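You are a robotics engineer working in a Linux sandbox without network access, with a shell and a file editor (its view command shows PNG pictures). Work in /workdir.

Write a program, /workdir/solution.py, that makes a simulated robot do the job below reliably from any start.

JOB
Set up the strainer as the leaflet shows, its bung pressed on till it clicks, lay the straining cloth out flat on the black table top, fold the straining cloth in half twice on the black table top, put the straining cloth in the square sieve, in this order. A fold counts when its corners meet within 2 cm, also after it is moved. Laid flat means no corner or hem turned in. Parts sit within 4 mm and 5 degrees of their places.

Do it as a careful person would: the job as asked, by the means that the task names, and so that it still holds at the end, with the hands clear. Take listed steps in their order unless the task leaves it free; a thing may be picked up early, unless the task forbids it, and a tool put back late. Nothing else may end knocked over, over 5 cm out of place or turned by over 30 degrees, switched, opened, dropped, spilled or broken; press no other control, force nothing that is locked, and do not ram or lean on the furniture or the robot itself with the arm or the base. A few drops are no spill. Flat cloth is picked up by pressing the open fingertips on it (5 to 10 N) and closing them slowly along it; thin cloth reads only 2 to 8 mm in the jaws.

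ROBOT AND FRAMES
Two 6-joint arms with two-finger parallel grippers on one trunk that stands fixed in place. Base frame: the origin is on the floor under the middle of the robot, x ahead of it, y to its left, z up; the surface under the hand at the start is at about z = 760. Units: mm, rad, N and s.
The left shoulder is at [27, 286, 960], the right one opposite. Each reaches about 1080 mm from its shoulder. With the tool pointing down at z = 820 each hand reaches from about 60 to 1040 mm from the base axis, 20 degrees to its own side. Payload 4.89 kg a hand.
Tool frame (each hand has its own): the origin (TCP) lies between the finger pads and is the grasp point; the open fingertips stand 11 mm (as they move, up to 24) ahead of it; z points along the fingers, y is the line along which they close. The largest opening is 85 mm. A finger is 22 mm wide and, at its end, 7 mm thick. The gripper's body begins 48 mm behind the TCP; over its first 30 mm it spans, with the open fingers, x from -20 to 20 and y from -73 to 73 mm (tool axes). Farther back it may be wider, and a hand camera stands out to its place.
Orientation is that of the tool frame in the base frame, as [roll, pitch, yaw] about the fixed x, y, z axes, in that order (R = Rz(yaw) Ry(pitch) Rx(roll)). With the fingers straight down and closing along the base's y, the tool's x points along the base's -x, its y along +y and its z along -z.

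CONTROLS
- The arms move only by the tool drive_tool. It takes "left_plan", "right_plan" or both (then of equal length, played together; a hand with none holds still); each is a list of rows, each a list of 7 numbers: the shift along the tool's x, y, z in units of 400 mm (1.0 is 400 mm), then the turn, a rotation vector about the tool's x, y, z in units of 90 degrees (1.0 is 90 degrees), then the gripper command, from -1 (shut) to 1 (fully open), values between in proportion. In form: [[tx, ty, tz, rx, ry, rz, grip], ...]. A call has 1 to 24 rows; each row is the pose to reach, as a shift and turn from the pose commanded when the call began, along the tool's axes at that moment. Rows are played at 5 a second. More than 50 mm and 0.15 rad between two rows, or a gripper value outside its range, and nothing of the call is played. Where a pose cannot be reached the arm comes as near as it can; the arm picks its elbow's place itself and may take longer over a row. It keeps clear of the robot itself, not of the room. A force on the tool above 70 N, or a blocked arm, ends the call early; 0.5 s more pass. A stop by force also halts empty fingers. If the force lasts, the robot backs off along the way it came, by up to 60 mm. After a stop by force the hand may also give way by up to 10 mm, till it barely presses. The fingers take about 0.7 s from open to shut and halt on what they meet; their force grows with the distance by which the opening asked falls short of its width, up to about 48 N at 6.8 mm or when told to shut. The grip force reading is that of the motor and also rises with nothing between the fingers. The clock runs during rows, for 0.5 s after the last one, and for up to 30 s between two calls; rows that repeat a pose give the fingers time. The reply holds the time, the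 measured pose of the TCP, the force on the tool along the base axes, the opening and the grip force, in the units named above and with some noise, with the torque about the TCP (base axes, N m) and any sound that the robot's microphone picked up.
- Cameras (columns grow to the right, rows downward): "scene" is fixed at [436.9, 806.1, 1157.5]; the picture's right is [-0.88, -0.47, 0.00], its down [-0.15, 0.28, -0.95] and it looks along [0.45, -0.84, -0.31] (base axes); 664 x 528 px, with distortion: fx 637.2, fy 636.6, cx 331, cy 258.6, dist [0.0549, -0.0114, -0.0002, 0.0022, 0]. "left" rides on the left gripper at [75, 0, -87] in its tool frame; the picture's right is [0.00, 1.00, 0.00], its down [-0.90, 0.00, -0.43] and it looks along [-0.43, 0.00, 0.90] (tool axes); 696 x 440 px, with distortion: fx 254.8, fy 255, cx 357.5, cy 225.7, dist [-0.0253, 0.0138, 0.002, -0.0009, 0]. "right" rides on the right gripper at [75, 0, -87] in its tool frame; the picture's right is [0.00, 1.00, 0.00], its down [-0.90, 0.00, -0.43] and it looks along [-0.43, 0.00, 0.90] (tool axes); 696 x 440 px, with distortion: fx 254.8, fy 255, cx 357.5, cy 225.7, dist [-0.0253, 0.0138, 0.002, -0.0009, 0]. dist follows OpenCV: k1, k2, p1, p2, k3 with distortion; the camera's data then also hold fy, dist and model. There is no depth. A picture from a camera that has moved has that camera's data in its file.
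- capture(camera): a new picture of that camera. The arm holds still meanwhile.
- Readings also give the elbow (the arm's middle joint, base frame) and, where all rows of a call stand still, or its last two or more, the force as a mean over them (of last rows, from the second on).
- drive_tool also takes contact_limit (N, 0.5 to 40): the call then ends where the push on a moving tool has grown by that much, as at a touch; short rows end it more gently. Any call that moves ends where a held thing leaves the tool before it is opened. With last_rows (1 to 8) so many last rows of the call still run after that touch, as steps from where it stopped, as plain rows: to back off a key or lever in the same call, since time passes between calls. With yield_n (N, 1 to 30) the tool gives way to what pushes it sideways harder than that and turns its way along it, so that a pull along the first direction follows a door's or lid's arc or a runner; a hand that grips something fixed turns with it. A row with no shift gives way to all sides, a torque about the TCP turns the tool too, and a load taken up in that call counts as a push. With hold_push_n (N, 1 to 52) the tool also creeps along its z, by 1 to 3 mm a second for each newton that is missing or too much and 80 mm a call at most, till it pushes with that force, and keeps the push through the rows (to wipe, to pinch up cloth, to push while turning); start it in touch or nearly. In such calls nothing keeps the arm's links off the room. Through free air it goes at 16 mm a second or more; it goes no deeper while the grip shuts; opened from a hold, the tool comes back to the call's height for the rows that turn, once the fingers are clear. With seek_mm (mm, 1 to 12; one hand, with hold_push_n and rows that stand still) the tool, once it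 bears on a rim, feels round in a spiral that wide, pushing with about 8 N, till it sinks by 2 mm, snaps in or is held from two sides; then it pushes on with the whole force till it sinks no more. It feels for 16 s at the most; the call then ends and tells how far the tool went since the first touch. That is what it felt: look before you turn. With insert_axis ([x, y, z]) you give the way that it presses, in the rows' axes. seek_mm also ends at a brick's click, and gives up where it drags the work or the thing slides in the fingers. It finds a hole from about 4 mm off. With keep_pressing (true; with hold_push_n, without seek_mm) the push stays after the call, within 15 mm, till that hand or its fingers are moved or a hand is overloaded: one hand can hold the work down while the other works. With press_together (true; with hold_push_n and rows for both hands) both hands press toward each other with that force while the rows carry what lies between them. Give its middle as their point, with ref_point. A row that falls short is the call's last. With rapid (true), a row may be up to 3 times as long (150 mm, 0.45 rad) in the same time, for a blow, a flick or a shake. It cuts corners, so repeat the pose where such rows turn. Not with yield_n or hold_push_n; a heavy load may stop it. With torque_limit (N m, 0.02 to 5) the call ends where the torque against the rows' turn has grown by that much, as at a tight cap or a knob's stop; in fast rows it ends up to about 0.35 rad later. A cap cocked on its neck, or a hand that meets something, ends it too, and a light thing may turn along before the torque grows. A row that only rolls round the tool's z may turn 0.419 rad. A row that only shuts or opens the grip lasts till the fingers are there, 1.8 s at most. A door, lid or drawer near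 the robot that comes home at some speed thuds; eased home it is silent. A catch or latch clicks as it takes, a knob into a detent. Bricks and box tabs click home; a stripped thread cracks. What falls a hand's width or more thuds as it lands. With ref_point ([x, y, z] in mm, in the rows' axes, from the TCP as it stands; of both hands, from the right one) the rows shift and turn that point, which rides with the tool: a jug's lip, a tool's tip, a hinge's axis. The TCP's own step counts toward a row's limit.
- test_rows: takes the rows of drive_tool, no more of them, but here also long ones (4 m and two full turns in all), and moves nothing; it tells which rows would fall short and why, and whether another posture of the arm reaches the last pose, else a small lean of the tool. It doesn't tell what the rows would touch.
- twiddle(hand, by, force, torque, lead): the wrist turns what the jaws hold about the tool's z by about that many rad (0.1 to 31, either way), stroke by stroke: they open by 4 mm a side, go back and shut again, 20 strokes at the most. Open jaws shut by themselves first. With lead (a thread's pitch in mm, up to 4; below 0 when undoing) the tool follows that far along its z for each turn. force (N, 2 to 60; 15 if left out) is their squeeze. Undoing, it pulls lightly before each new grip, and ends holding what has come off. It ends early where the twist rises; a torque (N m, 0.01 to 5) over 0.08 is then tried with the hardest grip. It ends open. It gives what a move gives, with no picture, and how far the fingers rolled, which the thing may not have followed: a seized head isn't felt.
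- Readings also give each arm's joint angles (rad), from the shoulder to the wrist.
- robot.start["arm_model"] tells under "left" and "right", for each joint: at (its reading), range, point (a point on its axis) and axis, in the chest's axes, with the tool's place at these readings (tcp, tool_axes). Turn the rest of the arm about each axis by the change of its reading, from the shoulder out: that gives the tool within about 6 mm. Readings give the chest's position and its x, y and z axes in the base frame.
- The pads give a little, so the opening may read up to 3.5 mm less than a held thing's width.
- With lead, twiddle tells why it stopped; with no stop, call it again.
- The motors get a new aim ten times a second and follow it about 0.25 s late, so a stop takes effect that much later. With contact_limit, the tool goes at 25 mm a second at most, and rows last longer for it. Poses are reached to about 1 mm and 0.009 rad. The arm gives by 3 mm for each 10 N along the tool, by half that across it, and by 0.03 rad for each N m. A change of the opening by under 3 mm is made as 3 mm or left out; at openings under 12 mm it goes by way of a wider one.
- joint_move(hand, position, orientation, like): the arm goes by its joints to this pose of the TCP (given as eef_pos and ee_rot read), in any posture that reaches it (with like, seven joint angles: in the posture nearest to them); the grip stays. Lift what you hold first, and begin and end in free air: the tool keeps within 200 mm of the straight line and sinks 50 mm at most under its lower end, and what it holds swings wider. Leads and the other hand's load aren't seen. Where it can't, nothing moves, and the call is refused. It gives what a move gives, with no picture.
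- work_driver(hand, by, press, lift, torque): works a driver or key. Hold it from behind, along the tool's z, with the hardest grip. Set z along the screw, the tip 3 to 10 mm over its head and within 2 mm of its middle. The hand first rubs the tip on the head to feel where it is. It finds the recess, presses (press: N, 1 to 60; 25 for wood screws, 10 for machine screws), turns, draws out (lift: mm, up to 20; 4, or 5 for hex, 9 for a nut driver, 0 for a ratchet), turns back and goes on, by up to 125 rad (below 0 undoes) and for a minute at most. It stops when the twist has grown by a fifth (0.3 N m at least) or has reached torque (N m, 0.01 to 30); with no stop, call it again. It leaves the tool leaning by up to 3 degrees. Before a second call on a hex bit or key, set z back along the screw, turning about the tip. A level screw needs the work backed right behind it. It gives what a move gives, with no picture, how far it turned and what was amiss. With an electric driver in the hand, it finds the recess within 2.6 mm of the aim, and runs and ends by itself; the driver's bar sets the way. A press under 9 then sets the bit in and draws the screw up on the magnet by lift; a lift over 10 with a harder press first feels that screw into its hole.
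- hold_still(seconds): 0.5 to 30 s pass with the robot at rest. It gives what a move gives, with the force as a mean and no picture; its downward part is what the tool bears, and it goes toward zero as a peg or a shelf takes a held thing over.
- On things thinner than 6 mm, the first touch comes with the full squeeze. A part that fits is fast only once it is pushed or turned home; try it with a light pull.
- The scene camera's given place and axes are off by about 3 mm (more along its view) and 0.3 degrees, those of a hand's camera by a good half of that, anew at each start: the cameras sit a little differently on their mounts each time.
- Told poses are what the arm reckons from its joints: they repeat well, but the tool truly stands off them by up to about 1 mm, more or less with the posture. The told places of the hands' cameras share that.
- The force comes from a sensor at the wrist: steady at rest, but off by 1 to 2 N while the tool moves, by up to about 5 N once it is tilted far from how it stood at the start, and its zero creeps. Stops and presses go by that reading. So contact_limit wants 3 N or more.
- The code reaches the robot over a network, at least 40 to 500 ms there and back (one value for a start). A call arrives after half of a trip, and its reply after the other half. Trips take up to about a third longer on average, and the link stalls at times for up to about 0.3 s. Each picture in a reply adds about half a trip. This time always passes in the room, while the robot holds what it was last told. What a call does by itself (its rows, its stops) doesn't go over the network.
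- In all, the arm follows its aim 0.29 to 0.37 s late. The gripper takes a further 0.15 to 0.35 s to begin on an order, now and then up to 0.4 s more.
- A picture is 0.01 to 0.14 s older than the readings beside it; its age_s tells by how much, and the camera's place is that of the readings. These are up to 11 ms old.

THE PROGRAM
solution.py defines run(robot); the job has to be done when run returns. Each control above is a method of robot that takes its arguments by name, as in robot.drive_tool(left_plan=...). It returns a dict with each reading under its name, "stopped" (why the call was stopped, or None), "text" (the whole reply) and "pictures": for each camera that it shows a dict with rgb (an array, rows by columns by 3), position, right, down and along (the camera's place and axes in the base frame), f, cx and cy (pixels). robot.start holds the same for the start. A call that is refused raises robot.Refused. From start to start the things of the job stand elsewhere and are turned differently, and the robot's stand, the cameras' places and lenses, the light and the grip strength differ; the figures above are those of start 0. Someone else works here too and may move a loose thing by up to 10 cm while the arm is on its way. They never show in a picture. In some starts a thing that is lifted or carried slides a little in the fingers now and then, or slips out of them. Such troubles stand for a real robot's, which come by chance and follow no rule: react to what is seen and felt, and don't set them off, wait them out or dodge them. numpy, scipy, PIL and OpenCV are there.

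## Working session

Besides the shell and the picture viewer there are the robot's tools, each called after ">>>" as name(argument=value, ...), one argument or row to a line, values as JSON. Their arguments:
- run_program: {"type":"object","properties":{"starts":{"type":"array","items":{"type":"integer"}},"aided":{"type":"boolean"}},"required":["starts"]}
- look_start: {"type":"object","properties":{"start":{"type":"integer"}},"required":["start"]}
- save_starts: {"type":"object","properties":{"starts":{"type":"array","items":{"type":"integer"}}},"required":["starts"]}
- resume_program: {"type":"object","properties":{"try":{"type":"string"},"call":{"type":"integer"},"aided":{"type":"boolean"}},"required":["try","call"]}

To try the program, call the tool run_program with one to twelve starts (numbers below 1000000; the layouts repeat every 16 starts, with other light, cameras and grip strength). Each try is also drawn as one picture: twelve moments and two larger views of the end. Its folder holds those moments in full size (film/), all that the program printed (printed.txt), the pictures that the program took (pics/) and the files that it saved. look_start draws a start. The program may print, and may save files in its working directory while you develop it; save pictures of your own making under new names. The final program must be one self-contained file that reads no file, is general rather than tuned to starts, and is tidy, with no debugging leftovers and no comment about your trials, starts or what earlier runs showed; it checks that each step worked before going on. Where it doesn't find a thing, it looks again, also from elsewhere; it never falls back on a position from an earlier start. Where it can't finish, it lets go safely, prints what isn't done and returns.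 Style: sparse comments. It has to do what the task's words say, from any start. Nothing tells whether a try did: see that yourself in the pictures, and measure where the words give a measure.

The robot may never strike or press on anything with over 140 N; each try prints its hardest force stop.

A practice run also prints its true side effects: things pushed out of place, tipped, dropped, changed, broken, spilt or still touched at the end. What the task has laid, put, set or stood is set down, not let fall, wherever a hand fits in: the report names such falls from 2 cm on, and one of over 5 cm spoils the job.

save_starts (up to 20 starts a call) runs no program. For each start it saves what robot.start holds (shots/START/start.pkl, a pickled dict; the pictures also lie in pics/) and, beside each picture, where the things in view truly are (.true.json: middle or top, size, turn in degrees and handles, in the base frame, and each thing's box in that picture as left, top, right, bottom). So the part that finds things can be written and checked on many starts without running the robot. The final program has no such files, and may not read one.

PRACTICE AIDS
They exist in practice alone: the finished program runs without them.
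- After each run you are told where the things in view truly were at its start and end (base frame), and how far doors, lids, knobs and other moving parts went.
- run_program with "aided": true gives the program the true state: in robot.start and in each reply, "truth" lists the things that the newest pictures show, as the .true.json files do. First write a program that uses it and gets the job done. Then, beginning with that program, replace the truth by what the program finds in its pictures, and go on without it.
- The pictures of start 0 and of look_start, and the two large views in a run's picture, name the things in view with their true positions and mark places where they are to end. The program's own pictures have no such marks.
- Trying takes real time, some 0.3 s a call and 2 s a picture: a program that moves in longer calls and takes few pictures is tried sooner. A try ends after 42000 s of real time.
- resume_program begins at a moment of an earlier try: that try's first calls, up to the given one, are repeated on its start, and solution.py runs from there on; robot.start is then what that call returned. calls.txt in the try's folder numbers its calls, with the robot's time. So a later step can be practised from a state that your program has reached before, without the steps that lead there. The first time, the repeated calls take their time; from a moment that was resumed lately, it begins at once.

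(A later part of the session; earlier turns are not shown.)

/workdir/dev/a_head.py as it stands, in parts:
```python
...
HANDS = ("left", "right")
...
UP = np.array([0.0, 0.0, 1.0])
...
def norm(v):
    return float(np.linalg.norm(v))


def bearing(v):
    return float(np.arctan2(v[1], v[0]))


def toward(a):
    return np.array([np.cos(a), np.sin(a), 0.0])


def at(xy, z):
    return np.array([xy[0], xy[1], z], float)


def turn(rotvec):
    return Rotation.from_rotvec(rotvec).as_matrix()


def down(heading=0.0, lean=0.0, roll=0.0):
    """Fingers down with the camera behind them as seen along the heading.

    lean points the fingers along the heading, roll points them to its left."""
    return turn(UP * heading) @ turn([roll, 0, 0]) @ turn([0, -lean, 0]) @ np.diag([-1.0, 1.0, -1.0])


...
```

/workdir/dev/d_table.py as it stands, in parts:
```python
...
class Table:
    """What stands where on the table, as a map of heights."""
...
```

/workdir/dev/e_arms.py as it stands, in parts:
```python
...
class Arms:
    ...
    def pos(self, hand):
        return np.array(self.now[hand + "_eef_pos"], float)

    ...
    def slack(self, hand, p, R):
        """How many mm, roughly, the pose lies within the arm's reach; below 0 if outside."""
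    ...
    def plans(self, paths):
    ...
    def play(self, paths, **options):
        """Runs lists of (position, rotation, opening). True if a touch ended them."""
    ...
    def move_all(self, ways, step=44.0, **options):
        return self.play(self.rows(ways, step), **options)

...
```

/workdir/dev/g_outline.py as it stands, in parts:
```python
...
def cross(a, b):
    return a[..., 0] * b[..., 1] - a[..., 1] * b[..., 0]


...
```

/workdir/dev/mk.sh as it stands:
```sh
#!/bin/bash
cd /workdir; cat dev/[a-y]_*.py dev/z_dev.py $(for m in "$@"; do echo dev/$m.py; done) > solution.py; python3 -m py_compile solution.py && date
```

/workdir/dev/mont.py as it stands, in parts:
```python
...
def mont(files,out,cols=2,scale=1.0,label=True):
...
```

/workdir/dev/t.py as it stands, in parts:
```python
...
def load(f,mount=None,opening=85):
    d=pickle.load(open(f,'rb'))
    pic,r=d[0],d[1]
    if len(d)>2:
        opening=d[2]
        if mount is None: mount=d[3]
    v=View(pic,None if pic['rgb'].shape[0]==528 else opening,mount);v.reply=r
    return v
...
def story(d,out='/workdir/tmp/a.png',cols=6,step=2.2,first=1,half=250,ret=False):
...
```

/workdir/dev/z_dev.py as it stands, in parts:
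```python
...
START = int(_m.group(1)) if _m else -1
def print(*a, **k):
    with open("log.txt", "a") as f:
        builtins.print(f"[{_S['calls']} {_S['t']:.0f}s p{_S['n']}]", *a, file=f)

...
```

```bash
cd /workdir; for s in 12 13 14 3; do echo == $s; grep -v "would fall\|stops so far" runs/043_start$s/log.txt | awk '/quad/{f=1} f' | grep -v "truth\|corners" | cut -c1-230; done
```

```text
== 12
[197 345s p59] quad [[668.0, -25.0], [800.0, 10.0], [670.0, 173.0], [607.0, 143.0]] [137. 208.  70. 179.] [2. 2. 2. 4.] 43.8 0.24 0.0
[197 345s p59] ACT hem [610.11 143.83] [666.16  41.12]
[200 352s p59]    >> left hand out of reach, approached as far as the arm can: row 2 (row 2: the arm would meet the other arm; short by 14.0 mm and 0.017 rad) | right hand out of reach, approached as far as the arm can: row 2 (row
[200 352s p59] the cloth: the left hand can't get there
[203 355s p59]    >> left hand out of reach, approached as far as the arm can: row 1 (row 1: the arm would meet the other arm; short by 19.0 mm and 0.0 rad)
[203 355s p59] while lifting clear: the left hand can't get there
[204 356s p59]    >> right hand out of reach, approached as far as the arm can: row 1 (row 1: the arm would meet the other arm; short by 25.0 mm and 0.0 rad)
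[204 356s p59] while lifting clear: the right hand can't get there
[205 357s p59]    >> left hand out of reach, approached as far as the arm can: row 1 (row 1: the arm would meet the other arm; short by 18.0 mm and 0.0 rad) | right hand out of reach, approached as far as the arm can: row 1 (row 1
[205 357s p59] the cloth: the left hand can't get there
[208 360s p59]    >> left hand out of reach, approached as far as the arm can: row 1 (row 1: the arm would meet the other arm; short by 11.0 mm and 0.0 rad)
[208 360s p59] while lifting clear: the left hand can't get there
[209 362s p59]    >> right hand out of reach, approached as far as the arm can: row 1 (row 1: the arm would meet the other arm; short by 15.0 mm and 0.0 rad)
[209 362s p59] while lifting clear: the right hand can't get there
[210 363s p59]    >> left hand out of reach, approached as far as the arm can: row 1 (row 1: the arm would meet the other arm; short by 21.0 mm and 0.0 rad) | right hand out of reach, approached as far as the arm can: row 1 (row 1
[210 363s p59] the cloth: the left hand can't get there
[213 366s p59]    >> left hand out of reach, approached as far as the arm can: row 1 (row 1: the arm would meet the other arm; short by 15.0 mm and 0.0 rad)
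[213 366s p59] while lifting clear: the left hand can't get there
[214 367s p59]    >> right hand out of reach, approached as far as the arm can: row 1 (row 1: the arm would meet the other arm; short by 23.0 mm and 0.0 rad)
[214 367s p59] while lifting clear: the right hand can't get there
[215 368s p59]    >> left hand out of reach, approached as far as the arm can: row 1 (row 1: the arm would meet the other arm; short by 9.0 mm and 0.0 rad) | right hand out of reach, approached as far as the arm can: row 1 (row 1:
[215 368s p59] the cloth: the left hand can't get there
[218 371s p59]    >> left hand out of reach, approached as far as the arm can: row 1 (row 1: the arm would meet the other arm; short by 16.0 mm and 0.0 rad)
[218 371s p59] while lifting clear: the left hand can't get there
[219 372s p59]    >> right hand out of reach, approached as far as the arm can: row 1 (row 1: the arm would meet the other arm; short by 20.0 mm and 0.0 rad)
[219 372s p59] while lifting clear: the right hand can't get there
[220 372s p59]    >> left hand out of reach, approached as far as the arm can: row 1 (row 1: the arm would meet the other arm; short by 6.0 mm and 0.0 rad) | right hand out of reach, approached as far as the arm can: row 1 (row 1:
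[220 372s p59] the cloth: the left hand can't get there
[223 375s p59]    >> left hand out of reach, approached as far as the arm can: row 1 (row 1: the arm would meet the other arm; short by 17.0 mm and 0.0 rad)
[223 375s p59] while lifting clear: the left hand can't get there
[224 376s p59]    >> right hand out of reach, approached as far as the arm can: row 1 (row 1: the arm would meet the other arm; short by 21.0 mm and 0.0 rad)
[224 376s p59] while lifting clear: the right hand can't get there
[225 377s p59]    >> left hand out of reach, approached as far as the arm can: row 1 (row 1: the arm would meet the other arm; short by 7.0 mm and 0.0 rad) | right hand out of reach, approached as far as the arm can: row 1 (row 1:
[225 377s p59] the cloth: the left hand can't get there
[228 380s p59]    >> left hand out of reach, approached as far as the arm can: row 1 (row 1: the arm would meet the other arm; short by 17.0 mm and 0.0 rad)
[228 380s p59] while lifting clear: the left hand can't get there
[229 381s p59]    >> right hand out of reach, approached as far as the arm can: row 1 (row 1: the arm would meet the other arm; short by 21.0 mm and 0.0 rad)
[229 381s p59] while lifting clear: the right hand can't get there
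[230 382s p59]    >> left hand out of reach, approached as far as the arm can: row 1 (row 1: the arm would meet the other arm; short by 7.0 mm and 0.0 rad) | right hand out of reach, approached as far as the arm can: row 1 (row 1:
[230 382s p59] the cloth: the left hand can't get there
[233 385s p59]    >> left hand out of reach, approached as far as the arm can: row 1 (row 1: the arm would meet the other arm; short by 17.0 mm and 0.0 rad)
[233 385s p59] while lifting clear: the left hand can't get there
[234 386s p59]    >> right hand out of reach, approached as far as the arm can: row 1 (row 1: the arm would meet the other arm; short by 21.0 mm and 0.0 rad)
[234 386s p59] while lifting clear: the right hand can't get there
[235 387s p59]    >> left hand out of reach, approached as far as the arm can: row 1 (row 1: the arm would meet the other arm; short by 7.0 mm and 0.0 rad) | right hand out of reach, approached as far as the arm can: row 1 (row 1:
[235 387s p59] the cloth: the left hand can't get there
[236 388s p59] Traceback (most recent call last):
  File "solution.py", line 1087, in persist
    if step():
       ~~~~^^
  File "solution.py", line 2120, in cloth_step
    outline = self.see_cloth()
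  File "solution.py", line 1768, in see_cloth
    arms.move_all({h: arms.route(h, *pose, 85.0) for h, pose in poses.items()})
    ~~~~~~~~~~~~~^^^^^^^^^^^^^^^^^^^^^^^^^^^^^^^^^^^^^^^^^^^^^^^^^^^^^^^^^^^^^^
  File "solution.py", line 838, in move_all
    return self.play(self.rows(ways, step), **options)
           ~~~~~~~~~^^^^^^^^^^^^^^^^^^^^^^^^^^^^^^^^^^
  File "solution.py", line 812, in play
    raise Mishap(f"the {hand} hand can't get there")
<run_path>.Mishap: the left hand can't get there

During handling of the above exception, another exception occurred:

Traceback (most recent call last):
  File "solution.py", line 2212, in run
    main(Spy(robot))
    ~~~~^^^^^^^^^^^^
  File "solution.py", line 2223, in main
    job.do_cloth()
    ~~~~~~~~~~~~^^
  File "solution.py", line 2148, in do_cloth
    self.persist("the cloth", self.cloth_step, _S.get("rounds", 30))
    ~~~~~~~~~~~~^^^^^^^^^^^^^^^^^^^^^^^^^^^^^^^^^^^^^^^^^^^^^^^^^^^^
  File "solution.py", line 1092, in persist
    self.recover()
    ~~~~~~~~~~~~^^
  File "solution.py", line 1957, in recover
    super().recover()
    ~~~~~~~~~~~~~~~^^
  File "solution.py", line 2206, in _recover2
    if _S["mishaps"] > _S.get("cap", 7): raise GiveUp("dev cap")
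                                         ^^^^^^^^^^^^^^^^^^^^^^^
<run_path>.GiveUp: dev cap

== 13
[266 496s p79] quad [[635.0, -71.0], [739.0, -57.0], [616.0, 142.0], [540.0, 121.0]] [104. 234.  79. 214.] [5. 6. 1. 4.] 44.3 0.273 0.0
[266 496s p79] ACT pair [706.92 -89.18] [542.94 119.97]
[272 511s p79] pinched [('right', 2.8), ('left', 0.0)]
[275 520s p79] the cloth: the fingers didn't get hold of the cloth
[282 529s p81] quad [[593.0, -59.0], [740.0, -90.0], [613.0, 136.0], [537.0, 115.0]] [150. 260.  78. 183.] [ 1. 18.  0.  3.] 31.6 0.26 0.0
[282 529s p81] ACT pair [596.98 -64.8 ] [539.98 116.6 ]
[288 543s p81] pinched [('right', 2.0), ('left', 1.6)]
[290 550s p81] span 140.75382532466026
[301 571s p84] quad [[373.0, -101.0], [516.0, -100.0], [593.0, 119.0], [367.0, 139.0]] [143. 232. 227. 239.] [17.  6.  1.  1.] 44.5 0.475 0.0
[301 571s p84] ACT pair [593.5 117.9] [367.22 138.65]
[304 576s p84]    >> left hand out of reach, approached as far as the arm can: row 15 (row 15: the arm would meet the other arm; short by 5.0 mm and 0.052 rad) | right hand out of reach, approached as far as the arm can: row 15 (r
[304 576s p84] the cloth: the left hand can't get there
[311 584s p86] quad [[370.0, -98.0], [521.0, -99.0], [593.0, 119.0], [367.0, 138.0]] [151. 230. 227. 236.] [17.  7.  1.  1.] 45.3 0.476 0.0
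[311 584s p86] ACT pair [593.49 118.02] [367.28 138.8 ]
[319 614s p86] pinched [('left', 1.6), ('right', 2.0)]
[322 626s p86] span 239.12675445276685
[333 643s p89] quad [[352.0, -106.0], [645.0, -132.0], [670.0, 172.0], [369.0, 192.0]] [294. 305. 302. 298.] [1. 1. 6. 1.] 14.0 0.945 0.0
[333 643s p89] ACT smooth
[348 671s p91] quad [[347.0, -111.0], [657.0, -141.0], [674.0, 173.0], [362.0, 201.0]] [311. 314. 312. 312.] [1. 3. 7. 2.] 6.3 0.988 0.0
[348 671s p91] ACT smooth
[363 698s p93] quad [[344.0, -113.0], [655.0, -141.0], [679.0, 174.0], [362.0, 201.0]] [312. 316. 318. 315.] [ 1.  2. 10.  2.] 6.8 1.004 0.0
[363 698s p93] ACT pair [ 343.91 -113.88] [362.22 200.73]
[369 712s p93] pinched [('right', 0.0), ('left', 1.6)]
[372 720s p93] the cloth: the fingers didn't get hold of the cloth
[379 727s p95] quad [[331.0, -108.0], [642.0, -143.0], [663.0, 174.0], [355.0, 195.0]] [313. 317. 309. 304.] [1. 3. 8. 2.] 7.0 0.993 0.0
[379 727s p95] ACT smooth
[394 754s p97] quad [[330.0, -113.0], [645.0, -143.0], [671.0, 172.0], [352.0, 199.0]] [316. 316. 320. 313.] [ 2.  3. 12.  2.] 8.2 1.013 0.0
[394 754s p97] ACT pair [ 331.34 -113.28] [ 645.52 -141.87]
[400 770s p97] pinched [('left', 0.0), ('right', 2.4)]
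[403 778s p97] the cloth: the fingers didn't get hold of the cloth
[407 782s p97] Traceback (most recent call last):
  File "solution.py", line 2212, in run
    main(Spy(robot))
    ~~~~^^^^^^^^^^^^
  File "solution.py", line 2223, in main
    job.do_cloth()
    ~~~~~~~~~~~~^^
  File "solution.py", line 2148, in do_cloth
    self.persist("the cloth", self.cloth_step, _S.get("rounds", 30))
    ~~~~~~~~~~~~^^^^^^^^^^^^^^^^^^^^^^^^^^^^^^^^^^^^^^^^^^^^^^^^^^^^
  File "solution.py", line 1097, in persist
    raise GiveUp(f"no success with {what}")
<run_path>.GiveUp: no success with the cloth

== 14
[231 436s p71] quad [[661.0, -39.0], [800.0, -163.0], [925.0, -25.0], [736.0, 42.0]] [186. 186. 201. 111.] [2. 4. 3. 5.] 32.3 0.325 0.0
[231 436s p71] ACT pair [661.99 -39.8 ] [922.52 -23.82]
[246 482s p71] pinched [('left', 1.7), ('right', 2.4)]
[249 495s p71] span 279.3012689420829
[260 514s p74] quad [[504.0, -220.0], [757.0, -194.0], [772.0, 95.0], [471.0, 93.0]] [254. 290. 302. 314.] [0. 2. 3. 2.] 17.4 0.859 0.0
[260 514s p74] ACT pair [ 502.1  -219.38] [470.47  91.54]
[266 533s p74] pinched [('right', 0.0), ('left', 1.7)]
[269 542s p74] the cloth: the fingers didn't get hold of the cloth
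[276 549s p76] quad [[475.0, -198.0], [753.0, -210.0], [766.0, 101.0], [470.0, 99.0]] [279. 311. 296. 297.] [1. 4. 3. 4.] 9.2 0.884 0.0
[276 549s p76] ACT smooth
[294 580s p80] quad [[481.0, -175.0], [760.0, -178.0], [788.0, 134.0], [488.0, 137.0]] [279. 314. 300. 312.] [2. 3. 7. 5.] 6.0 0.921 0.023333333333333334
[294 580s p80] ACT smooth
[309 610s p82] quad [[490.0, -165.0], [770.0, -187.0], [785.0, 129.0], [487.0, 142.0]] [281. 316. 299. 307.] [2. 6. 5. 5.] 9.7 0.88 0.0016750418760469012
[309 610s p82] ACT pair [ 490.1  -163.85] [489.1  139.21]
[315 634s p82] pinched [('right', 0.0), ('left', 2.0)]
[318 643s p82] the cloth: the fingers didn't get hold of the cloth
[325 650s p84] quad [[469.0, -148.0], [747.0, -195.0], [783.0, 125.0], [489.0, 146.0]] [281. 321. 295. 295.] [1. 5. 6. 3.] 11.6 0.878 0.0
[325 650s p84] ACT smooth
[340 678s p86] quad [[466.0, -153.0], [747.0, -191.0], [790.0, 124.0], [493.0, 155.0]] [284. 318. 298. 310.] [3. 4. 5. 2.] 6.7 0.906 0.0033003300330033004
[340 678s p86] ACT smooth
[355 705s p88] quad [[477.0, -146.0], [757.0, -179.0], [809.0, 124.0], [507.0, 167.0]] [282. 308. 305. 314.] [2. 4. 9. 4.] 12.1 0.918 0.04455445544554455
[355 705s p88] ACT pair [ 479.02 -145.5 ] [509.65 167.45]
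[361 720s p88] pinched [('right', 0.0), ('left', 1.7)]
[364 729s p88] the cloth: the fingers didn't get hold of the cloth
[371 737s p90] quad [[460.0, -129.0], [739.0, -182.0], [806.0, 125.0], [505.0, 167.0]] [284. 314. 304. 299.] [2. 6. 7. 3.] 8.3 0.906 0.041666666666666664
[371 737s p90] ACT smooth
[383 760s p90] Traceback (most recent call last):
  File "solution.py", line 2212, in run
    main(Spy(robot))
    ~~~~^^^^^^^^^^^^
  File "solution.py", line 2223, in main
    job.do_cloth()
    ~~~~~~~~~~~~^^
  File "solution.py", line 2148, in do_cloth
    self.persist("the cloth", self.cloth_step, _S.get("rounds", 30))
    ~~~~~~~~~~~~^^^^^^^^^^^^^^^^^^^^^^^^^^^^^^^^^^^^^^^^^^^^^^^^^^^^
  File "solution.py", line 1097, in persist
    raise GiveUp(f"no success with {what}")
<run_path>.GiveUp: no success with the cloth

== 3
[194 354s p58] quad [[737.0, -100.0], [888.0, 17.0], [719.0, 130.0], [638.0, 73.0]] [190. 203.  99. 199.] [8. 1. 6. 3.] 57.8 0.326 0.0
[194 354s p58] ACT pair [890.37  13.78] [640.41  73.46]
[201 395s p58] pinched [('right', 2.1), ('left', 2.1)]
[204 406s p58] span 260.8496323861823
[215 426s p61] quad [[448.0, -132.0], [756.0, -136.0], [722.0, 162.0], [446.0, 180.0]] [308. 300. 276. 312.] [1. 0. 8. 6.] 8.6 0.928 0.0
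[215 426s p61] ACT smooth
[230 453s p63] quad [[445.0, -134.0], [762.0, -125.0], [735.0, 182.0], [452.0, 176.0]] [318. 308. 283. 310.] [4. 1. 2. 4.] 6.0 0.948 0.0
[230 453s p63] ACT pair [ 445.79 -130.98] [ 762.   -126.33]
[236 472s p63] pinched [('right', 1.8), ('left', 1.8)]
[239 482s p63] span 261.150052102953
[250 501s p66] quad [[448.0, -119.0], [746.0, -132.0], [749.0, 156.0], [466.0, 174.0]] [298. 288. 284. 294.] [ 5. 17.  3.  4.] 20.5 0.889 0.0
[250 501s p66] ACT pair [ 451.76 -117.41] [463.72 169.63]
[256 519s p66]    >> stopped in row 1 (left hand): the held thing left the tool; the commanded pose is now the measured one
[256 519s p66] the cloth: stopped in row 1 (left hand): the held thing left the tool; the commanded pose is now the measured one
[272 556s p68] quad [[559.0, -186.0], [551.0, -172.0], [490.0, 260.0], [447.0, 223.0]] [ 17. 436.  58. 424.] [23. 10. 17.  3.] 59.0 0.314 0.0
[272 556s p68] ACT cone
[279 579s p68] pinched [('left', 2.1)]
[290 610s p70] quad [[618.0, -212.0], [704.0, -42.0], [545.0, 188.0], [482.0, 214.0]] [190. 280.  68. 447.] [16.  2.  4. 13.] 20.2 0.375 0.0
[290 610s p70] ACT cone
[297 656s p70] pinched [('left', 2.1)]
[308 684s p72] quad [[678.0, -215.0], [671.0, -200.0], [449.0, 245.0], [502.0, 161.0]] [ 16. 497.  98. 416.] [16.  3. 67.  6.] 97.6 0.338 0.0
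[308 684s p72] ACT cone
[315 711s p72] pinched [('left', 2.1)]
[326 740s p74] quad [[592.0, -212.0], [594.0, -194.0], [486.0, 203.0], [492.0, 205.0]] [ 18. 411.   7. 429.] [22.  6.  2.  5.] 149.1 0.335 0.0
[326 740s p74] ACT hem [670.23  79.39] [686.   -39.53]
[333 760s p74] pinched [('left', 2.4), ('right', 1.8)]
[335 768s p74] span 90.6062919439132
[346 786s p77] quad [[516.0, -48.0], [713.0, -99.0], [740.0, 68.0], [524.0, 59.0]] [204. 170. 216. 107.] [1. 3. 1. 2.] 31.7 0.378 0.0
[346 786s p77] ACT cone
[353 808s p77] pinched [('left', 2.8)]
[361 834s p77] Traceback (most recent call last):
  File "solution.py", line 2212, in run
    main(Spy(robot))
    ~~~~^^^^^^^^^^^^
  File "solution.py", line 2223, in main
    job.do_cloth()
    ~~~~~~~~~~~~^^
  File "solution.py", line 2148, in do_cloth
    self.persist("the cloth", self.cloth_step, _S.get("rounds", 30))
    ~~~~~~~~~~~~^^^^^^^^^^^^^^^^^^^^^^^^^^^^^^^^^^^^^^^^^^^^^^^^^^^^
  File "solution.py", line 1097, in persist
    raise GiveUp(f"no success with {what}")
<run_path>.GiveUp: no success with the cloth
```

```bash
cd /workdir; dev/py <<'E'
ims=[]
for s in (13,14,3):
    r=Run(f'043_start{s}')
    a=story(f'043_start{s}',ret=True,step=2.4)
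    a=[x for x in a]
    ims+=a+[np.zeros_like(a[0])]*((-len(a))%7)
mont(ims,'/workdir/tmp/a.png',7,1)
E
```

```text
(no output)
```

View /workdir/tmp/a.png

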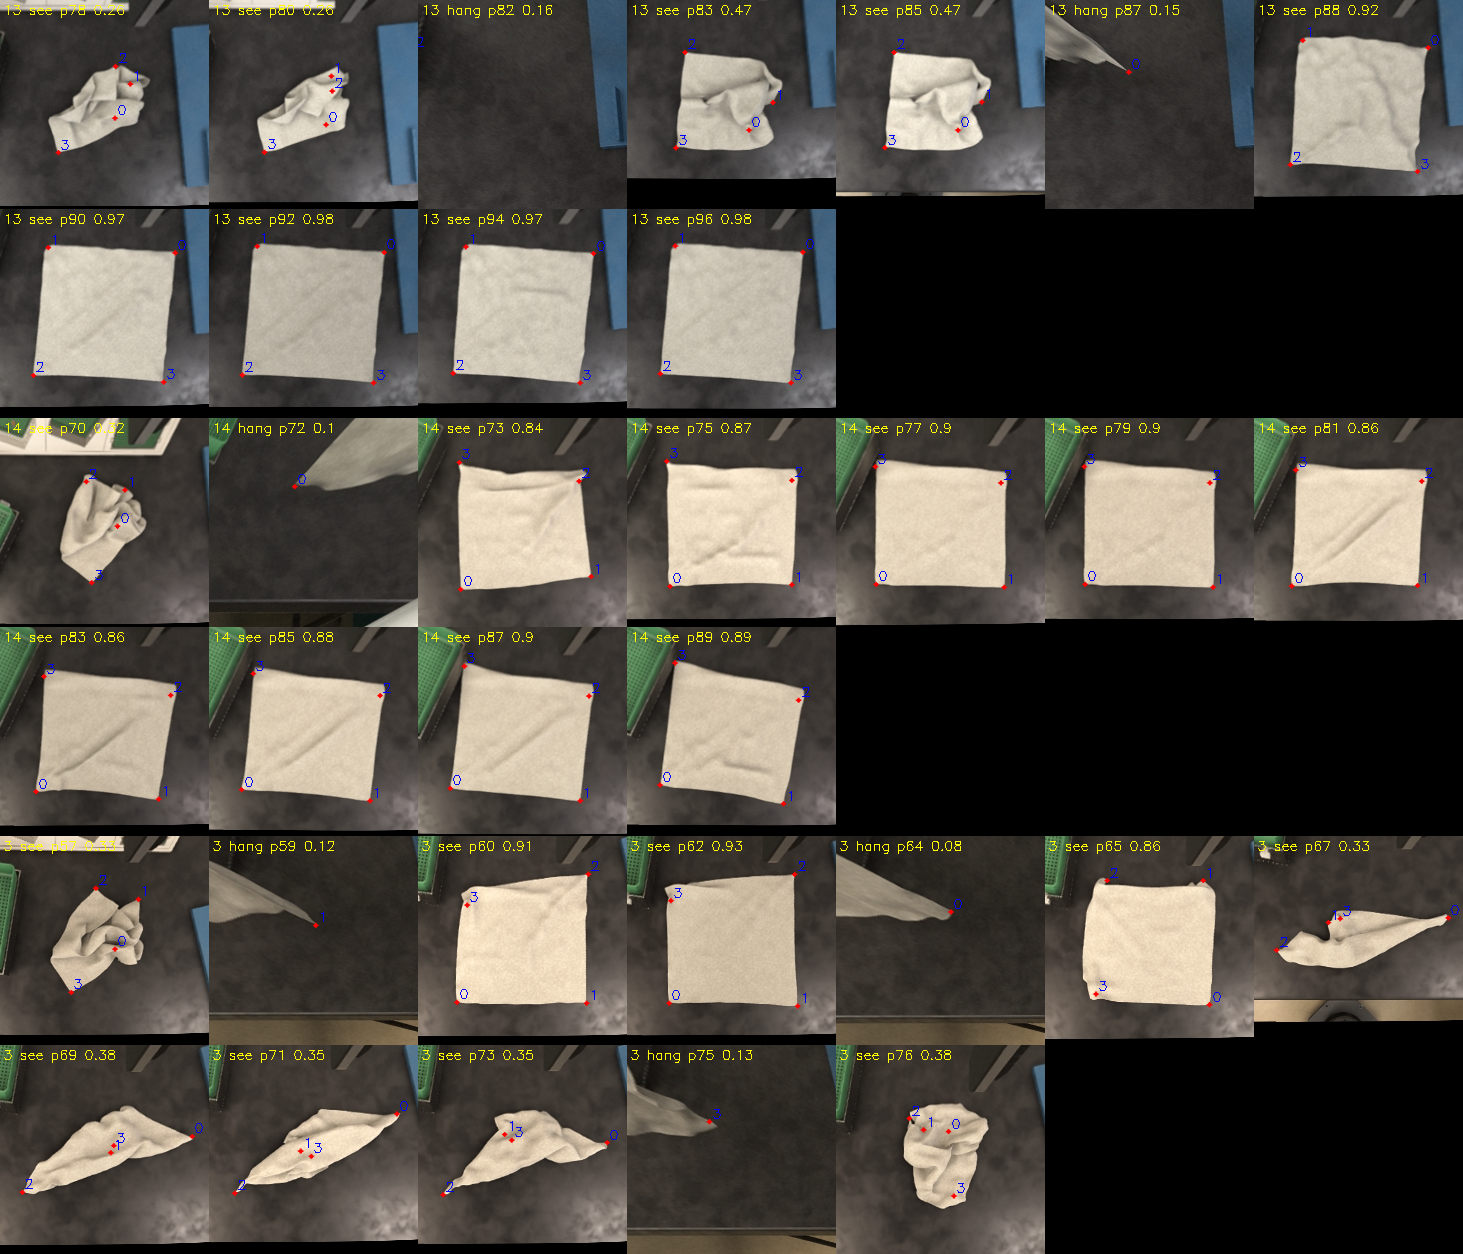

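```bash
cd /workdir; cat > /tmp/stat.py <<'E'
import re,glob,numpy as np,collections
st=collections.Counter()
for d in sorted(glob.glob('runs/04[0-3]_start*')+glob.glob('runs/03[89]_start*')):
    K=None;act=None
    for l in open(d+'/log.txt'):
        m=re.search(r'truth (\[\[.*\]\])',l)
        if m: K=np.array(eval(m.group(1)))
        m=re.search(r'ACT pair \[(.*?)\] \[(.*?)\]',l)
        if m: act=[np.array(m.group(i).split(),float) for i in (1,2)];KK=K
        elif 'ACT' in l: act=None
        m=re.search(r'pinched (.*)',l)
        if m and act is not None and KK is not None:
            for q,(h,w) in zip(act,eval(m.group(1))):
                dd=np.linalg.norm(KK[:,:2]-q,axis=1);k=dd.argmin()
                st[(d[5:8],int(k) if dd[k]<15 else -1,w>0.4)]+=1
for k in sorted(st): print(k,st[k])
E
python3 /tmp/stat.py
cat > dev/m13.py <<'E'

def main(robot):
    arms = Arms(robot, Table())
    rng = np.random.default_rng(START)
    out = []
    pickle.dump(robot.start["arm_model"], open("model.pkl", "wb"))
    for trial in range(45):
        for _ in range(200):
            c = np.array([rng.uniform(400, 740), rng.uniform(-120, 220), rng.uniform(930, 1000)])
            line = toward(np.pi / 2 + rng.uniform(-1.9, 1.9))
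            back = rng.choice([0, 0, rng.uniform(-0.7, 0.7)])
            R = {}
            for h, s in zip(HANDS, (1, -1)):
                head = bearing(-s * line) + rng.choice([0, 0, np.pi / 2, -np.pi / 2, rng.uniform(-3, 3)])
                R[h] = turn(line * back) @ turn(np.cross(UP, s * line) * rng.choice([0, rng.uniform(0, 0.45)])) @ down(head)
            wide = {h: c + s * line * 170 + [0, s * 70, 0] for h, s in zip(HANDS, (1, -1))}
            far = {h: c + s * line * 170 for h, s in zip(HANDS, (1, -1))}
            near = {h: c + s * line * 20 for h, s in zip(HANDS, (1, -1))}
            if all(arms.slack(h, P[h], R[h]) > 20 and P[h][0] < 800 for h in HANDS for P in (wide, near)): break
        opening = rng.choice([0, 42.0])
        try:
            arms.move_all({h: [(wide[h], R[h], opening), (far[h],)] for h in HANDS})
            paths = {h: [(far[h] + (near[h] - far[h]) * f, R[h], opening) for f in np.arange(1, 25) / 24] for h in HANDS}
            test = robot.test_rows(**arms.plans(paths))["text"]
            try: arms.play(paths)
            except Mishap: pass
            out.append(dict(paths=paths, test=test, now={k: x for k, x in arms.now.items() if k not in ("pictures", "truth")}, opening=opening))
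            pickle.dump(out, open("near.pkl", "wb"))
        except Mishap as m:
            print(m)
        for way in ({h: [(far[h], R[h]), (wide[h],)] for h in HANDS}, {h: [(arms.pos(h) + [0, s * 150, 0],)] for h, s in zip(HANDS, (1, -1))}):
            try:
                arms.move_all(way); break
            except Mishap as m: print("back", m)
        try: arms.move_all({h: [(at([480, s * 330], 1030), down())] for h, s in zip(HANDS, (1, -1))})
        except Mishap as m: print("home", m)
E
dev/mk.sh m13
```

```text
('038', 0, True) 1
('038', 1, True) 1
('040', 2, True) 1
('040', 3, True) 1
('041', -1, True) 14
('041', 0, True) 3
('041', 1, False) 8
('041', 1, True) 4
('041', 2, True) 10
('041', 3, False) 6
('041', 3, True) 5
('043', -1, True) 3
('043', 0, True) 7
('043', 1, False) 4
('043', 1, True) 2
('043', 2, True) 4
('043', 3, False) 3
('043', 3, True) 5
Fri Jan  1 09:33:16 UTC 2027
```

>>> run_program(
  starts=[17,19,21,27,28,30],
  aided=true,
)

```text
start 17: the program ran to its end; ended at 694 s after 228 calls; force stops 4, the hardest at 90 N; side effects: none; picture: runs/044_start17/film.png
truly, at the start (base frame, mm): straining pan middle [667.0, 469.0, 790.0], turned -141.0 degrees; support bar middle [472.0, -221.0, 781.0], turned -104.0 degrees; support bar middle [516.0, -232.0, 781.0], turned -104.0 degrees; support bar middle [561.0, -243.0, 781.0], turned -104.0 degrees; square sieve middle [766.0, -334.0, 786.0], turned -81.0 degrees; drain bung middle [481.0, 263.0, 772.0], turned 53.0 degrees; straining cloth middle [673.0, 99.0, 778.0], its own corners [[666.0, 79.0, 761.0], [748.0, 36.0, 774.0], [768.0, 136.0, 761.0], [573.0, 140.0, 761.0]], 28% lying open; black table top top [675.0, 150.0, 760.0], turned 0.0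 degrees; square sieve top [766.0, -334.0, 772.0], turned -81.0 degrees; sieve board middle [635.0, -261.0, 768.0], turned -104.0 degrees; aluminium guide bar middle [700.0, 680.0, 769.0], turned -2.0 degrees
truly, at the end (base frame, mm): straining pan middle [667.0, 469.0, 790.0], turned -141.0 degrees; support bar middle [472.0, -221.0, 781.0], turned -104.0 degrees; support bar middle [516.0, -232.0, 781.0], turned -104.0 degrees; support bar middle [561.0, -243.0, 781.0], turned -104.0 degrees; square sieve middle [766.0, -334.0, 786.0], turned -81.0 degrees; drain bung middle [481.0, 263.0, 772.0], turned 53.0 degrees; straining cloth middle [673.0, 99.0, 778.0], its own corners [[666.0, 79.0, 761.0], [748.0, 36.0, 774.0], [768.0, 136.0, 761.0], [573.0, 140.0, 761.0]], 28% lying open; black table top top [675.0, 150.0, 760.0], turned 0.0 degrees; square sieve top [766.0, -334.0, 772.0], turned -81.0 degrees; sieve board middle [635.0, -261.0, 768.0], turned -104.0 degrees

start 19: the program ran to its end; ended at 744 s after 230 calls; force stops 1, the hardest at 83 N; side effects: none; picture: runs/044_start19/film.png
truly, at the start (base frame, mm): straining pan middle [806.0, 313.0, 790.0], turned 170.0 degrees; support bar middle [518.0, -417.0, 781.0], turned -77.0 degrees; support bar middle [563.0, -406.0, 781.0], turned -77.0 degrees; support bar middle [608.0, -396.0, 781.0], turned -77.0 degrees; square sieve middle [835.0, -387.0, 786.0], turned -166.0 degrees; drain bung middle [940.0, 148.0, 772.0], turned 103.0 degrees; straining cloth middle [765.0, -6.0, 777.0], its own corners [[744.0, -32.0, 761.0], [857.0, -81.0, 776.0], [890.0, 14.0, 762.0], [640.0, 73.0, 761.0]], 33% lying open; square sieve top [835.0, -387.0, 772.0], turned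 -166.0 degrees; sieve board middle [682.0, -378.0, 768.0], turned -77.0 degrees
truly, at the end (base frame, mm): straining pan middle [806.0, 313.0, 790.0], turned 170.0 degrees; support bar middle [518.0, -417.0, 781.0], turned -77.0 degrees; support bar middle [563.0, -406.0, 781.0], turned -77.0 degrees; support bar middle [608.0, -396.0, 781.0], turned -77.0 degrees; square sieve middle [835.0, -387.0, 786.0], turned -166.0 degrees; drain bung middle [940.0, 148.0, 772.0], turned 103.0 degrees; straining cloth middle [765.0, -6.0, 777.0], its own corners [[744.0, -32.0, 761.0], [857.0, -81.0, 776.0], [890.0, 14.0, 762.0], [640.0, 73.0, 761.0]], 33% lying open; black table top top [775.0, 50.0, 760.0], turned 0.0 degrees; square sieve top [835.0, -387.0, 772.0], turned -166.0 degrees; sieve board middle [682.0, -378.0, 768.0], turned -77.0 degrees

start 21: the program ran to its end; ended at 739 s after 227 calls; force stops 0; side effects: none; picture: runs/044_start21/film.png
truly, at the start (base frame, mm): straining pan middle [739.0, 355.0, 790.0], turned -43.0 degrees; support bar middle [519.0, -435.0, 781.0], turned -74.0 degrees; support bar middle [563.0, -423.0, 781.0], turned -74.0 degrees; support bar middle [608.0, -410.0, 781.0], turned -74.0 degrees; square sieve middle [842.0, -354.0, 786.0], turned -122.0 degrees; drain bung middle [936.0, 157.0, 772.0], turned -37.0 degrees; straining cloth middle [765.0, -47.0, 778.0], its own corners [[754.0, -77.0, 761.0], [856.0, -104.0, 765.0], [773.0, 38.0, 761.0], [611.0, -46.0, 761.0]], 34% lying open; black table top top [775.0, 50.0, 760.0], turned 0.0 degrees; square sieve top [842.0, -354.0, 772.0], turned -122.0 degrees; aluminium guide bar middle [800.0, 580.0, 769.0], turned -2.0 degrees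; sieve board middle [681.0, -390.0, 768.0], turned -74.0 degrees
truly, at the end (base frame, mm): straining pan middle [739.0, 355.0, 790.0], turned -43.0 degrees; support bar middle [519.0, -435.0, 781.0], turned -74.0 degrees; support bar middle [563.0, -423.0, 781.0], turned -74.0 degrees; support bar middle [608.0, -410.0, 781.0], turned -74.0 degrees; square sieve middle [842.0, -354.0, 786.0], turned -122.0 degrees; drain bung middle [936.0, 157.0, 772.0], turned -37.0 degrees; straining cloth middle [765.0, -47.0, 778.0], its own corners [[754.0, -77.0, 761.0], [856.0, -104.0, 765.0], [773.0, 38.0, 761.0], [611.0, -46.0, 761.0]], 34% lying open; black table top top [775.0, 50.0, 760.0], turned 0.0 degrees; square sieve top [842.0, -354.0, 772.0], turned -122.0 degrees; sieve board middle [681.0, -390.0, 768.0], turned -74.0 degrees

start 27: the program ran to its end; ended at 690 s after 224 calls; force stops 2, the hardest at 75 N; side effects: none; picture: runs/044_start27/film.png
truly, at the start (base frame, mm): straining pan middle [615.0, 437.0, 790.0], turned -71.0 degrees; support bar middle [498.0, -294.0, 781.0], turned -80.0 degrees; support bar middle [544.0, -286.0, 781.0], turned -80.0 degrees; support bar middle [589.0, -279.0, 781.0], turned -80.0 degrees; square sieve middle [813.0, -315.0, 786.0], turned -119.0 degrees; drain bung middle [418.0, 229.0, 772.0], turned -152.0 degrees; straining cloth middle [683.0, 138.0, 777.0], its own corners [[667.0, 110.0, 761.0], [775.0, 92.0, 787.0], [819.0, 157.0, 761.0], [609.0, 251.0, 761.0]], 36% lying open; black table top top [625.0, 150.0, 760.0], turned 0.0 degrees; square sieve top [813.0, -315.0, 772.0], turned -119.0 degrees; sieve board middle [664.0, -266.0, 768.0], turned -80.0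 degrees
truly, at the end (base frame, mm): straining pan middle [615.0, 437.0, 790.0], turned -71.0 degrees; support bar middle [498.0, -294.0, 781.0], turned -80.0 degrees; support bar middle [544.0, -286.0, 781.0], turned -80.0 degrees; support bar middle [589.0, -279.0, 781.0], turned -80.0 degrees; square sieve middle [813.0, -315.0, 786.0], turned -119.0 degrees; drain bung middle [418.0, 229.0, 772.0], turned -152.0 degrees; straining cloth middle [683.0, 138.0, 777.0], its own corners [[667.0, 110.0, 761.0], [775.0, 92.0, 787.0], [819.0, 157.0, 761.0], [609.0, 251.0, 761.0]], 36% lying open; black table top top [625.0, 150.0, 760.0], turned 0.0 degrees; square sieve top [813.0, -315.0, 772.0], turned -119.0 degrees; sieve board middle [664.0, -266.0, 768.0], turned -80.0 degrees

start 28: the program ran to its end; ended at 664 s after 227 calls; force stops 2, the hardest at 81 N; side effects: none; picture: runs/044_start28/film.png
truly, at the start (base frame, mm): straining pan middle [727.0, 451.0, 790.0], turned 103.0 degrees; support bar middle [528.0, -228.0, 781.0], turned -103.0 degrees; support bar middle [572.0, -239.0, 781.0], turned -103.0 degrees; support bar middle [617.0, -250.0, 781.0], turned -103.0 degrees; square sieve middle [807.0, -313.0, 786.0], turned 33.0 degrees; drain bung middle [527.0, 192.0, 772.0], turned -175.0 degrees; straining cloth middle [718.0, 46.0, 780.0], its own corners [[692.0, 30.0, 761.0], [756.0, -39.0, 761.0], [773.0, 38.0, 816.0], [611.0, 144.0, 761.0]], 23% lying open; black table top top [725.0, 100.0, 760.0], turned 0.0 degrees; square sieve top [807.0, -313.0, 772.0], turned 33.0 degrees; sieve board middle [691.0, -268.0, 768.0], turned -103.0 degrees; aluminium guide bar middle [750.0, 630.0, 769.0],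 turned -2.0 degrees
truly, at the end (base frame, mm): straining pan middle [727.0, 451.0, 790.0], turned 103.0 degrees; support bar middle [528.0, -228.0, 781.0], turned -103.0 degrees; support bar middle [572.0, -239.0, 781.0], turned -103.0 degrees; support bar middle [617.0, -250.0, 781.0], turned -103.0 degrees; square sieve middle [807.0, -313.0, 786.0], turned 33.0 degrees; drain bung middle [527.0, 192.0, 772.0], turned -175.0 degrees; straining cloth middle [718.0, 46.0, 780.0], its own corners [[692.0, 30.0, 761.0], [756.0, -39.0, 761.0], [773.0, 38.0, 816.0], [611.0, 144.0, 761.0]], 23% lying open; black table top top [725.0, 100.0, 760.0], turned 0.0 degrees; square sieve top [807.0, -313.0, 772.0], turned 33.0 degrees; sieve board middle [691.0, -268.0, 768.0], turned -103.0 degrees

start 30: the program ran to its end; ended at 688 s after 227 calls; force stops 2, the hardest at 90 N; side effects: none; picture: runs/044_start30/film.png
truly, at the start (base frame, mm): straining pan middle [761.0, 275.0, 790.0], turned -25.0 degrees; support bar middle [647.0, -467.0, 781.0], turned -83.0 degrees; support bar middle [692.0, -462.0, 781.0], turned -83.0 degrees; support bar middle [738.0, -457.0, 781.0], turned -83.0 degrees; square sieve middle [923.0, -453.0, 786.0], turned -20.0 degrees; drain bung middle [536.0, 3.0, 772.0], turned 159.0 degrees; straining cloth middle [807.0, -68.0, 777.0], its own corners [[798.0, -100.0, 761.0], [885.0, -118.0, 761.0], [905.0, -25.0, 761.0], [662.0, -38.0, 761.0]], 32% lying open; black table top top [775.0, -50.0, 760.0], turned 0.0 degrees; square sieve top [923.0, -453.0, 772.0], turned -20.0 degrees; aluminium guide bar middle [800.0, 480.0, 769.0], turned -2.0 degrees; sieve board middle [813.0, -448.0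, 768.0], turned -83.0 degrees
truly, at the end (base frame, mm): straining pan middle [761.0, 275.0, 790.0], turned -25.0 degrees; support bar middle [647.0, -467.0, 781.0], turned -83.0 degrees; support bar middle [692.0, -462.0, 781.0], turned -83.0 degrees; support bar middle [738.0, -457.0, 781.0], turned -83.0 degrees; square sieve middle [923.0, -453.0, 786.0], turned -20.0 degrees; drain bung middle [536.0, 3.0, 772.0], turned 159.0 degrees; straining cloth middle [807.0, -68.0, 777.0], its own corners [[798.0, -100.0, 761.0], [885.0, -118.0, 761.0], [905.0, -25.0, 761.0], [662.0, -38.0, 761.0]], 32% lying open; black table top top [775.0, -50.0, 760.0], turned 0.0 degrees; square sieve top [923.0, -453.0, 772.0], turned -20.0 degrees; aluminium guide bar middle [800.0, 480.0, 769.0], turned -2.0 degrees; sieve board middle [813.0, -448.0, 768.0], turned -83.0 degrees
```

```bash
cd /workdir; dev/py <<'E'
import re,collections
D=[]
for d in sorted(glob.glob('runs/044_*')): D+=pickle.load(open(d+'/near.pkl','rb'))
print(len(D))
print(D[0]['test']);print(D[0]['now']['text'][:1500])
m=pickle.load(open('runs/044_start17/model.pkl','rb'));print({k:np.round(v,2).tolist() if not isinstance(v,str) else v for k,v in m['left'].items()})
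for e in D[:60]:
    n=e['now'];sep=norm(np.subtract(n['left_eef_pos'],n['right_eef_pos']))
    t=re.search(r'row (\d+)',e['test']);r=re.search(r'row (\d+)',n['text'])
    print(int(sep),t and int(340-12.5*int(t.group(1))),r and int(340-12.5*int(r.group(1))),(n['stopped'] or '')[:70], e['test'][:0])
E
```

```text
0Traceback (most recent call last):
  File "<stdin>", line 6, in <module>
IndexError: list index out of range
```

```bash
cd /workdir; cat dev/py; ls runs/044_start17; head -20 runs/044_start17/log.txt | cut -c1-250
```

```text
#!/bin/bash
cd /workdir/dev; (echo "from t import *; from t import _S"; cat) | python3 -
calls.txt
film
film.png
log.txt
model.pkl
near.pkl
pics
printed.txt
solution.py
[2 4s p0]    >> left hand would fall short: row 21 (row 21: the arm would meet the other arm; short by 4.0 mm and 0.0 rad; another posture of the 
[3 10s p0]    >> left hand out of reach, approached as far as the arm can: row 21 (row 21: the arm would meet the other arm; short by 4.0 mm and 0.0 rad)
[8 22s p0]    >> stops so far: 1 | stopped in row 12 (left hand): the arm was blocked (arm near the other arm); the commanded pose is now the measured one
[9 24s p0]    >> stops so far: 1
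[10 28s p0]    >> stops so far: 1
[11 31s p0]    >> stops so far: 1
[12 31s p0]    >> left hand would fall short: row 21 (row 21: the arm would meet the other arm; short by 4.0 mm and 0.0 rad; another posture of the 
[13 36s p0]    >> left hand out of reach, approached as far as the arm can: row 21 (row 21: the arm would meet the other arm; short by 4.0 mm and 0.0 rad) | stops so far: 1
[14 38s p0]    >> stops so far: 1
[15 41s p0]    >> stops so far: 1
[16 45s p0]    >> stops so far: 1
[18 50s p0]    >> stops so far: 1
[19 52s p0]    >> stops so far: 1
[20 56s p0]    >> stops so far: 1
[21 61s p0]    >> stops so far: 1
[23 66s p0]    >> stops so far: 1
[24 69s p0]    >> stops so far: 1
[25 74s p0]    >> stops so far: 1
[26 78s p0]    >> stops so far: 1
[28 84s p0]    >> stops so far: 1
```

```bash
cd /workdir; dev/py <<'E'
import re,collections
D=[]
for d in sorted(glob.glob('/workdir/runs/044_*')): D+=pickle.load(open(d+'/near.pkl','rb'))
print(len(D))
print(D[0]['test'][:600])
m=pickle.load(open('/workdir/runs/044_start17/model.pkl','rb'));print({k:np.round(v,2).tolist() if not isinstance(v,str) else v for k,v in m['left'].items()})
for e in D[:50]:
    n=e['now'];sep=norm(np.subtract(n['left_eef_pos'],n['right_eef_pos']))
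    t=re.search(r'row (\d+)',e['test']);r=re.search(r'row (\d+)',n['text'])
    print(int(sep),t and int(340-12.5*int(t.group(1))),r and int(340-12.5*int(r.group(1))),(n['stopped'] or '')[:70], e['test'][:0])
E
```

```text
261
left hand would fall short: row 21 (row 21: the arm would meet the other arm; short by 4.0 mm and 0.0 rad; another posture of the arm reaches the last pose)Traceback (most recent call last):
  File "<stdin>", line 7, in <module>
    return _wrapfunc(a, 'round', decimals=decimals, out=out)
    return _wrapit(obj, method, *args, **kwds)
    result = getattr(arr, method)(*args, **kwds)
numpy._core._exceptions._UFuncOutputCastingError: Cannot cast ufunc 'multiply' output from dtype('float64') to dtype('bool') with casting rule 'same_kind'
```

```bash
cd /workdir; dev/py <<'E'
import re,collections
D=[]
for d in sorted(glob.glob('/workdir/runs/044_*')): D+=pickle.load(open(d+'/near.pkl','rb'))
m=pickle.load(open('/workdir/runs/044_start17/model.pkl','rb'));print(m['left'])
for e in D[:50]:
    n=e['now'];sep=norm(np.subtract(n['left_eef_pos'],n['right_eef_pos']))
    t=re.search(r'row (\d+)',e['test']);r=re.search(r'row (\d+)',n['text'])
    print(int(sep),t and int(340-12.5*int(t.group(1))),r and int(340-12.5*int(r.group(1))),(n['stopped'] or '')[:70], e['test'][:0])
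E
```

```text
{'at': [-0.34889, 0.08727, 0.0, 1.6338, 1.72264, 1.57115, -0.34924], 'range': [[-2.96706, 2.96706], [-1.65806, 1.95477], [0.0, 0.0], [0.03491, 2.86234], [-1.15192, 4.76475], [-2.96706, 2.96706], [-3.05433, 3.05433]], 'point': [[60.0, 420.0, 0.0], [107.2, 290.3, 0.0], [107.2, 290.3, 0.0], [97.2, 426.1, 423.4], [461.4, 558.6, 364.7], [504.9, 439.3, 364.7], [599.0, 473.5, 264.9]], 'axis': [[0.0, 0.0, -1.0], [-0.3419, 0.9397, 0.0], [0.0, 0.0, 0.0], [-0.3419, 0.9397, 0.0], [0.3419, -0.9397, 0.0], [0.9397, 0.3419, 0.0017], [-0.0015, -0.0008, 1.0]], 'slides': [False, False, False, False, False, False, False], 'tcp': [599.2, 473.7, 122.8], 'tool_axes': [[-1.0, 0.0003, -0.0015], [0.0003, 1.0, 0.0008], [0.0015, 0.0008, -1.0]]}
89 77 77  
215 None 190 stopped in row 12 (left hand): the arm was blocked (arm near the other 
99 77 77  
60 None None  
54 None None  
52 None None  
104 None 77 stopped in row 21 (left hand): the arm was blocked (arm near the other 
123 None 90 stopped in row 20 (left hand): the arm was blocked (hand on the other  
100 None 65 stopped in row 22 (left hand): the arm was blocked (hand on the other  
43 None None  
80 None 52 stopped in row 23 (left hand): the arm was blocked (arm near the other 
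54 None None  
56 None None  
105 102 102  
57 None None  
84 None 40 stopped in row 24 (right hand): the force on the tool passed its limit 
78 None 40 stopped in row 24 (right hand): the force on the tool passed its limit 
101 None 65 stopped in row 22 (left hand): the arm was blocked (hand on the other  
95 90 90  
73 None 40 stopped in row 24 (left hand): the arm was blocked (hand on the other  
89 None 65 stopped in row 22 (left hand): the arm was blocked (arm near the other 
47 None None  
84 None 40 stopped in row 24 (left hand): the force on the tool passed its limit  
51 None None  
92 None 52 stopped in row 23 (left hand): the arm was blocked (hand on the other  
185 None 152 stopped in row 15 (left hand): the arm was blocked (arm near the other 
57 None None  
52 None None  
53 None None  
103 None 65 stopped in row 22 (left hand): the arm was blocked (hand on the other  
194 None 165 stopped in row 14 (left hand): the arm was blocked (arm near the other 
101 None 65 stopped in row 22 (left hand): the arm was blocked (hand on the other  
41 None None  
78 None None  
60 None None  
53 None None  
94 90 90  
71 None 40 stopped in row 24 (left hand): the arm was blocked (hand on the other  
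100 None 40 stopped in row 24 (left hand): the force on the tool passed its limit  
113 None 90 stopped in row 20 (left hand): the arm was blocked (arm near the other 
97 77 77  
46 None None  
137 None 115 stopped in row 18 (left hand): the arm was blocked (arm near the other 
94 None 65 stopped in row 22 (left hand): the arm was blocked (hand on the other  
52 None None  
195 190 190  
64 None None  
80 None 52 stopped in row 23 (left hand): the arm was blocked (arm near the other 
66 None None  
60 None None  
```

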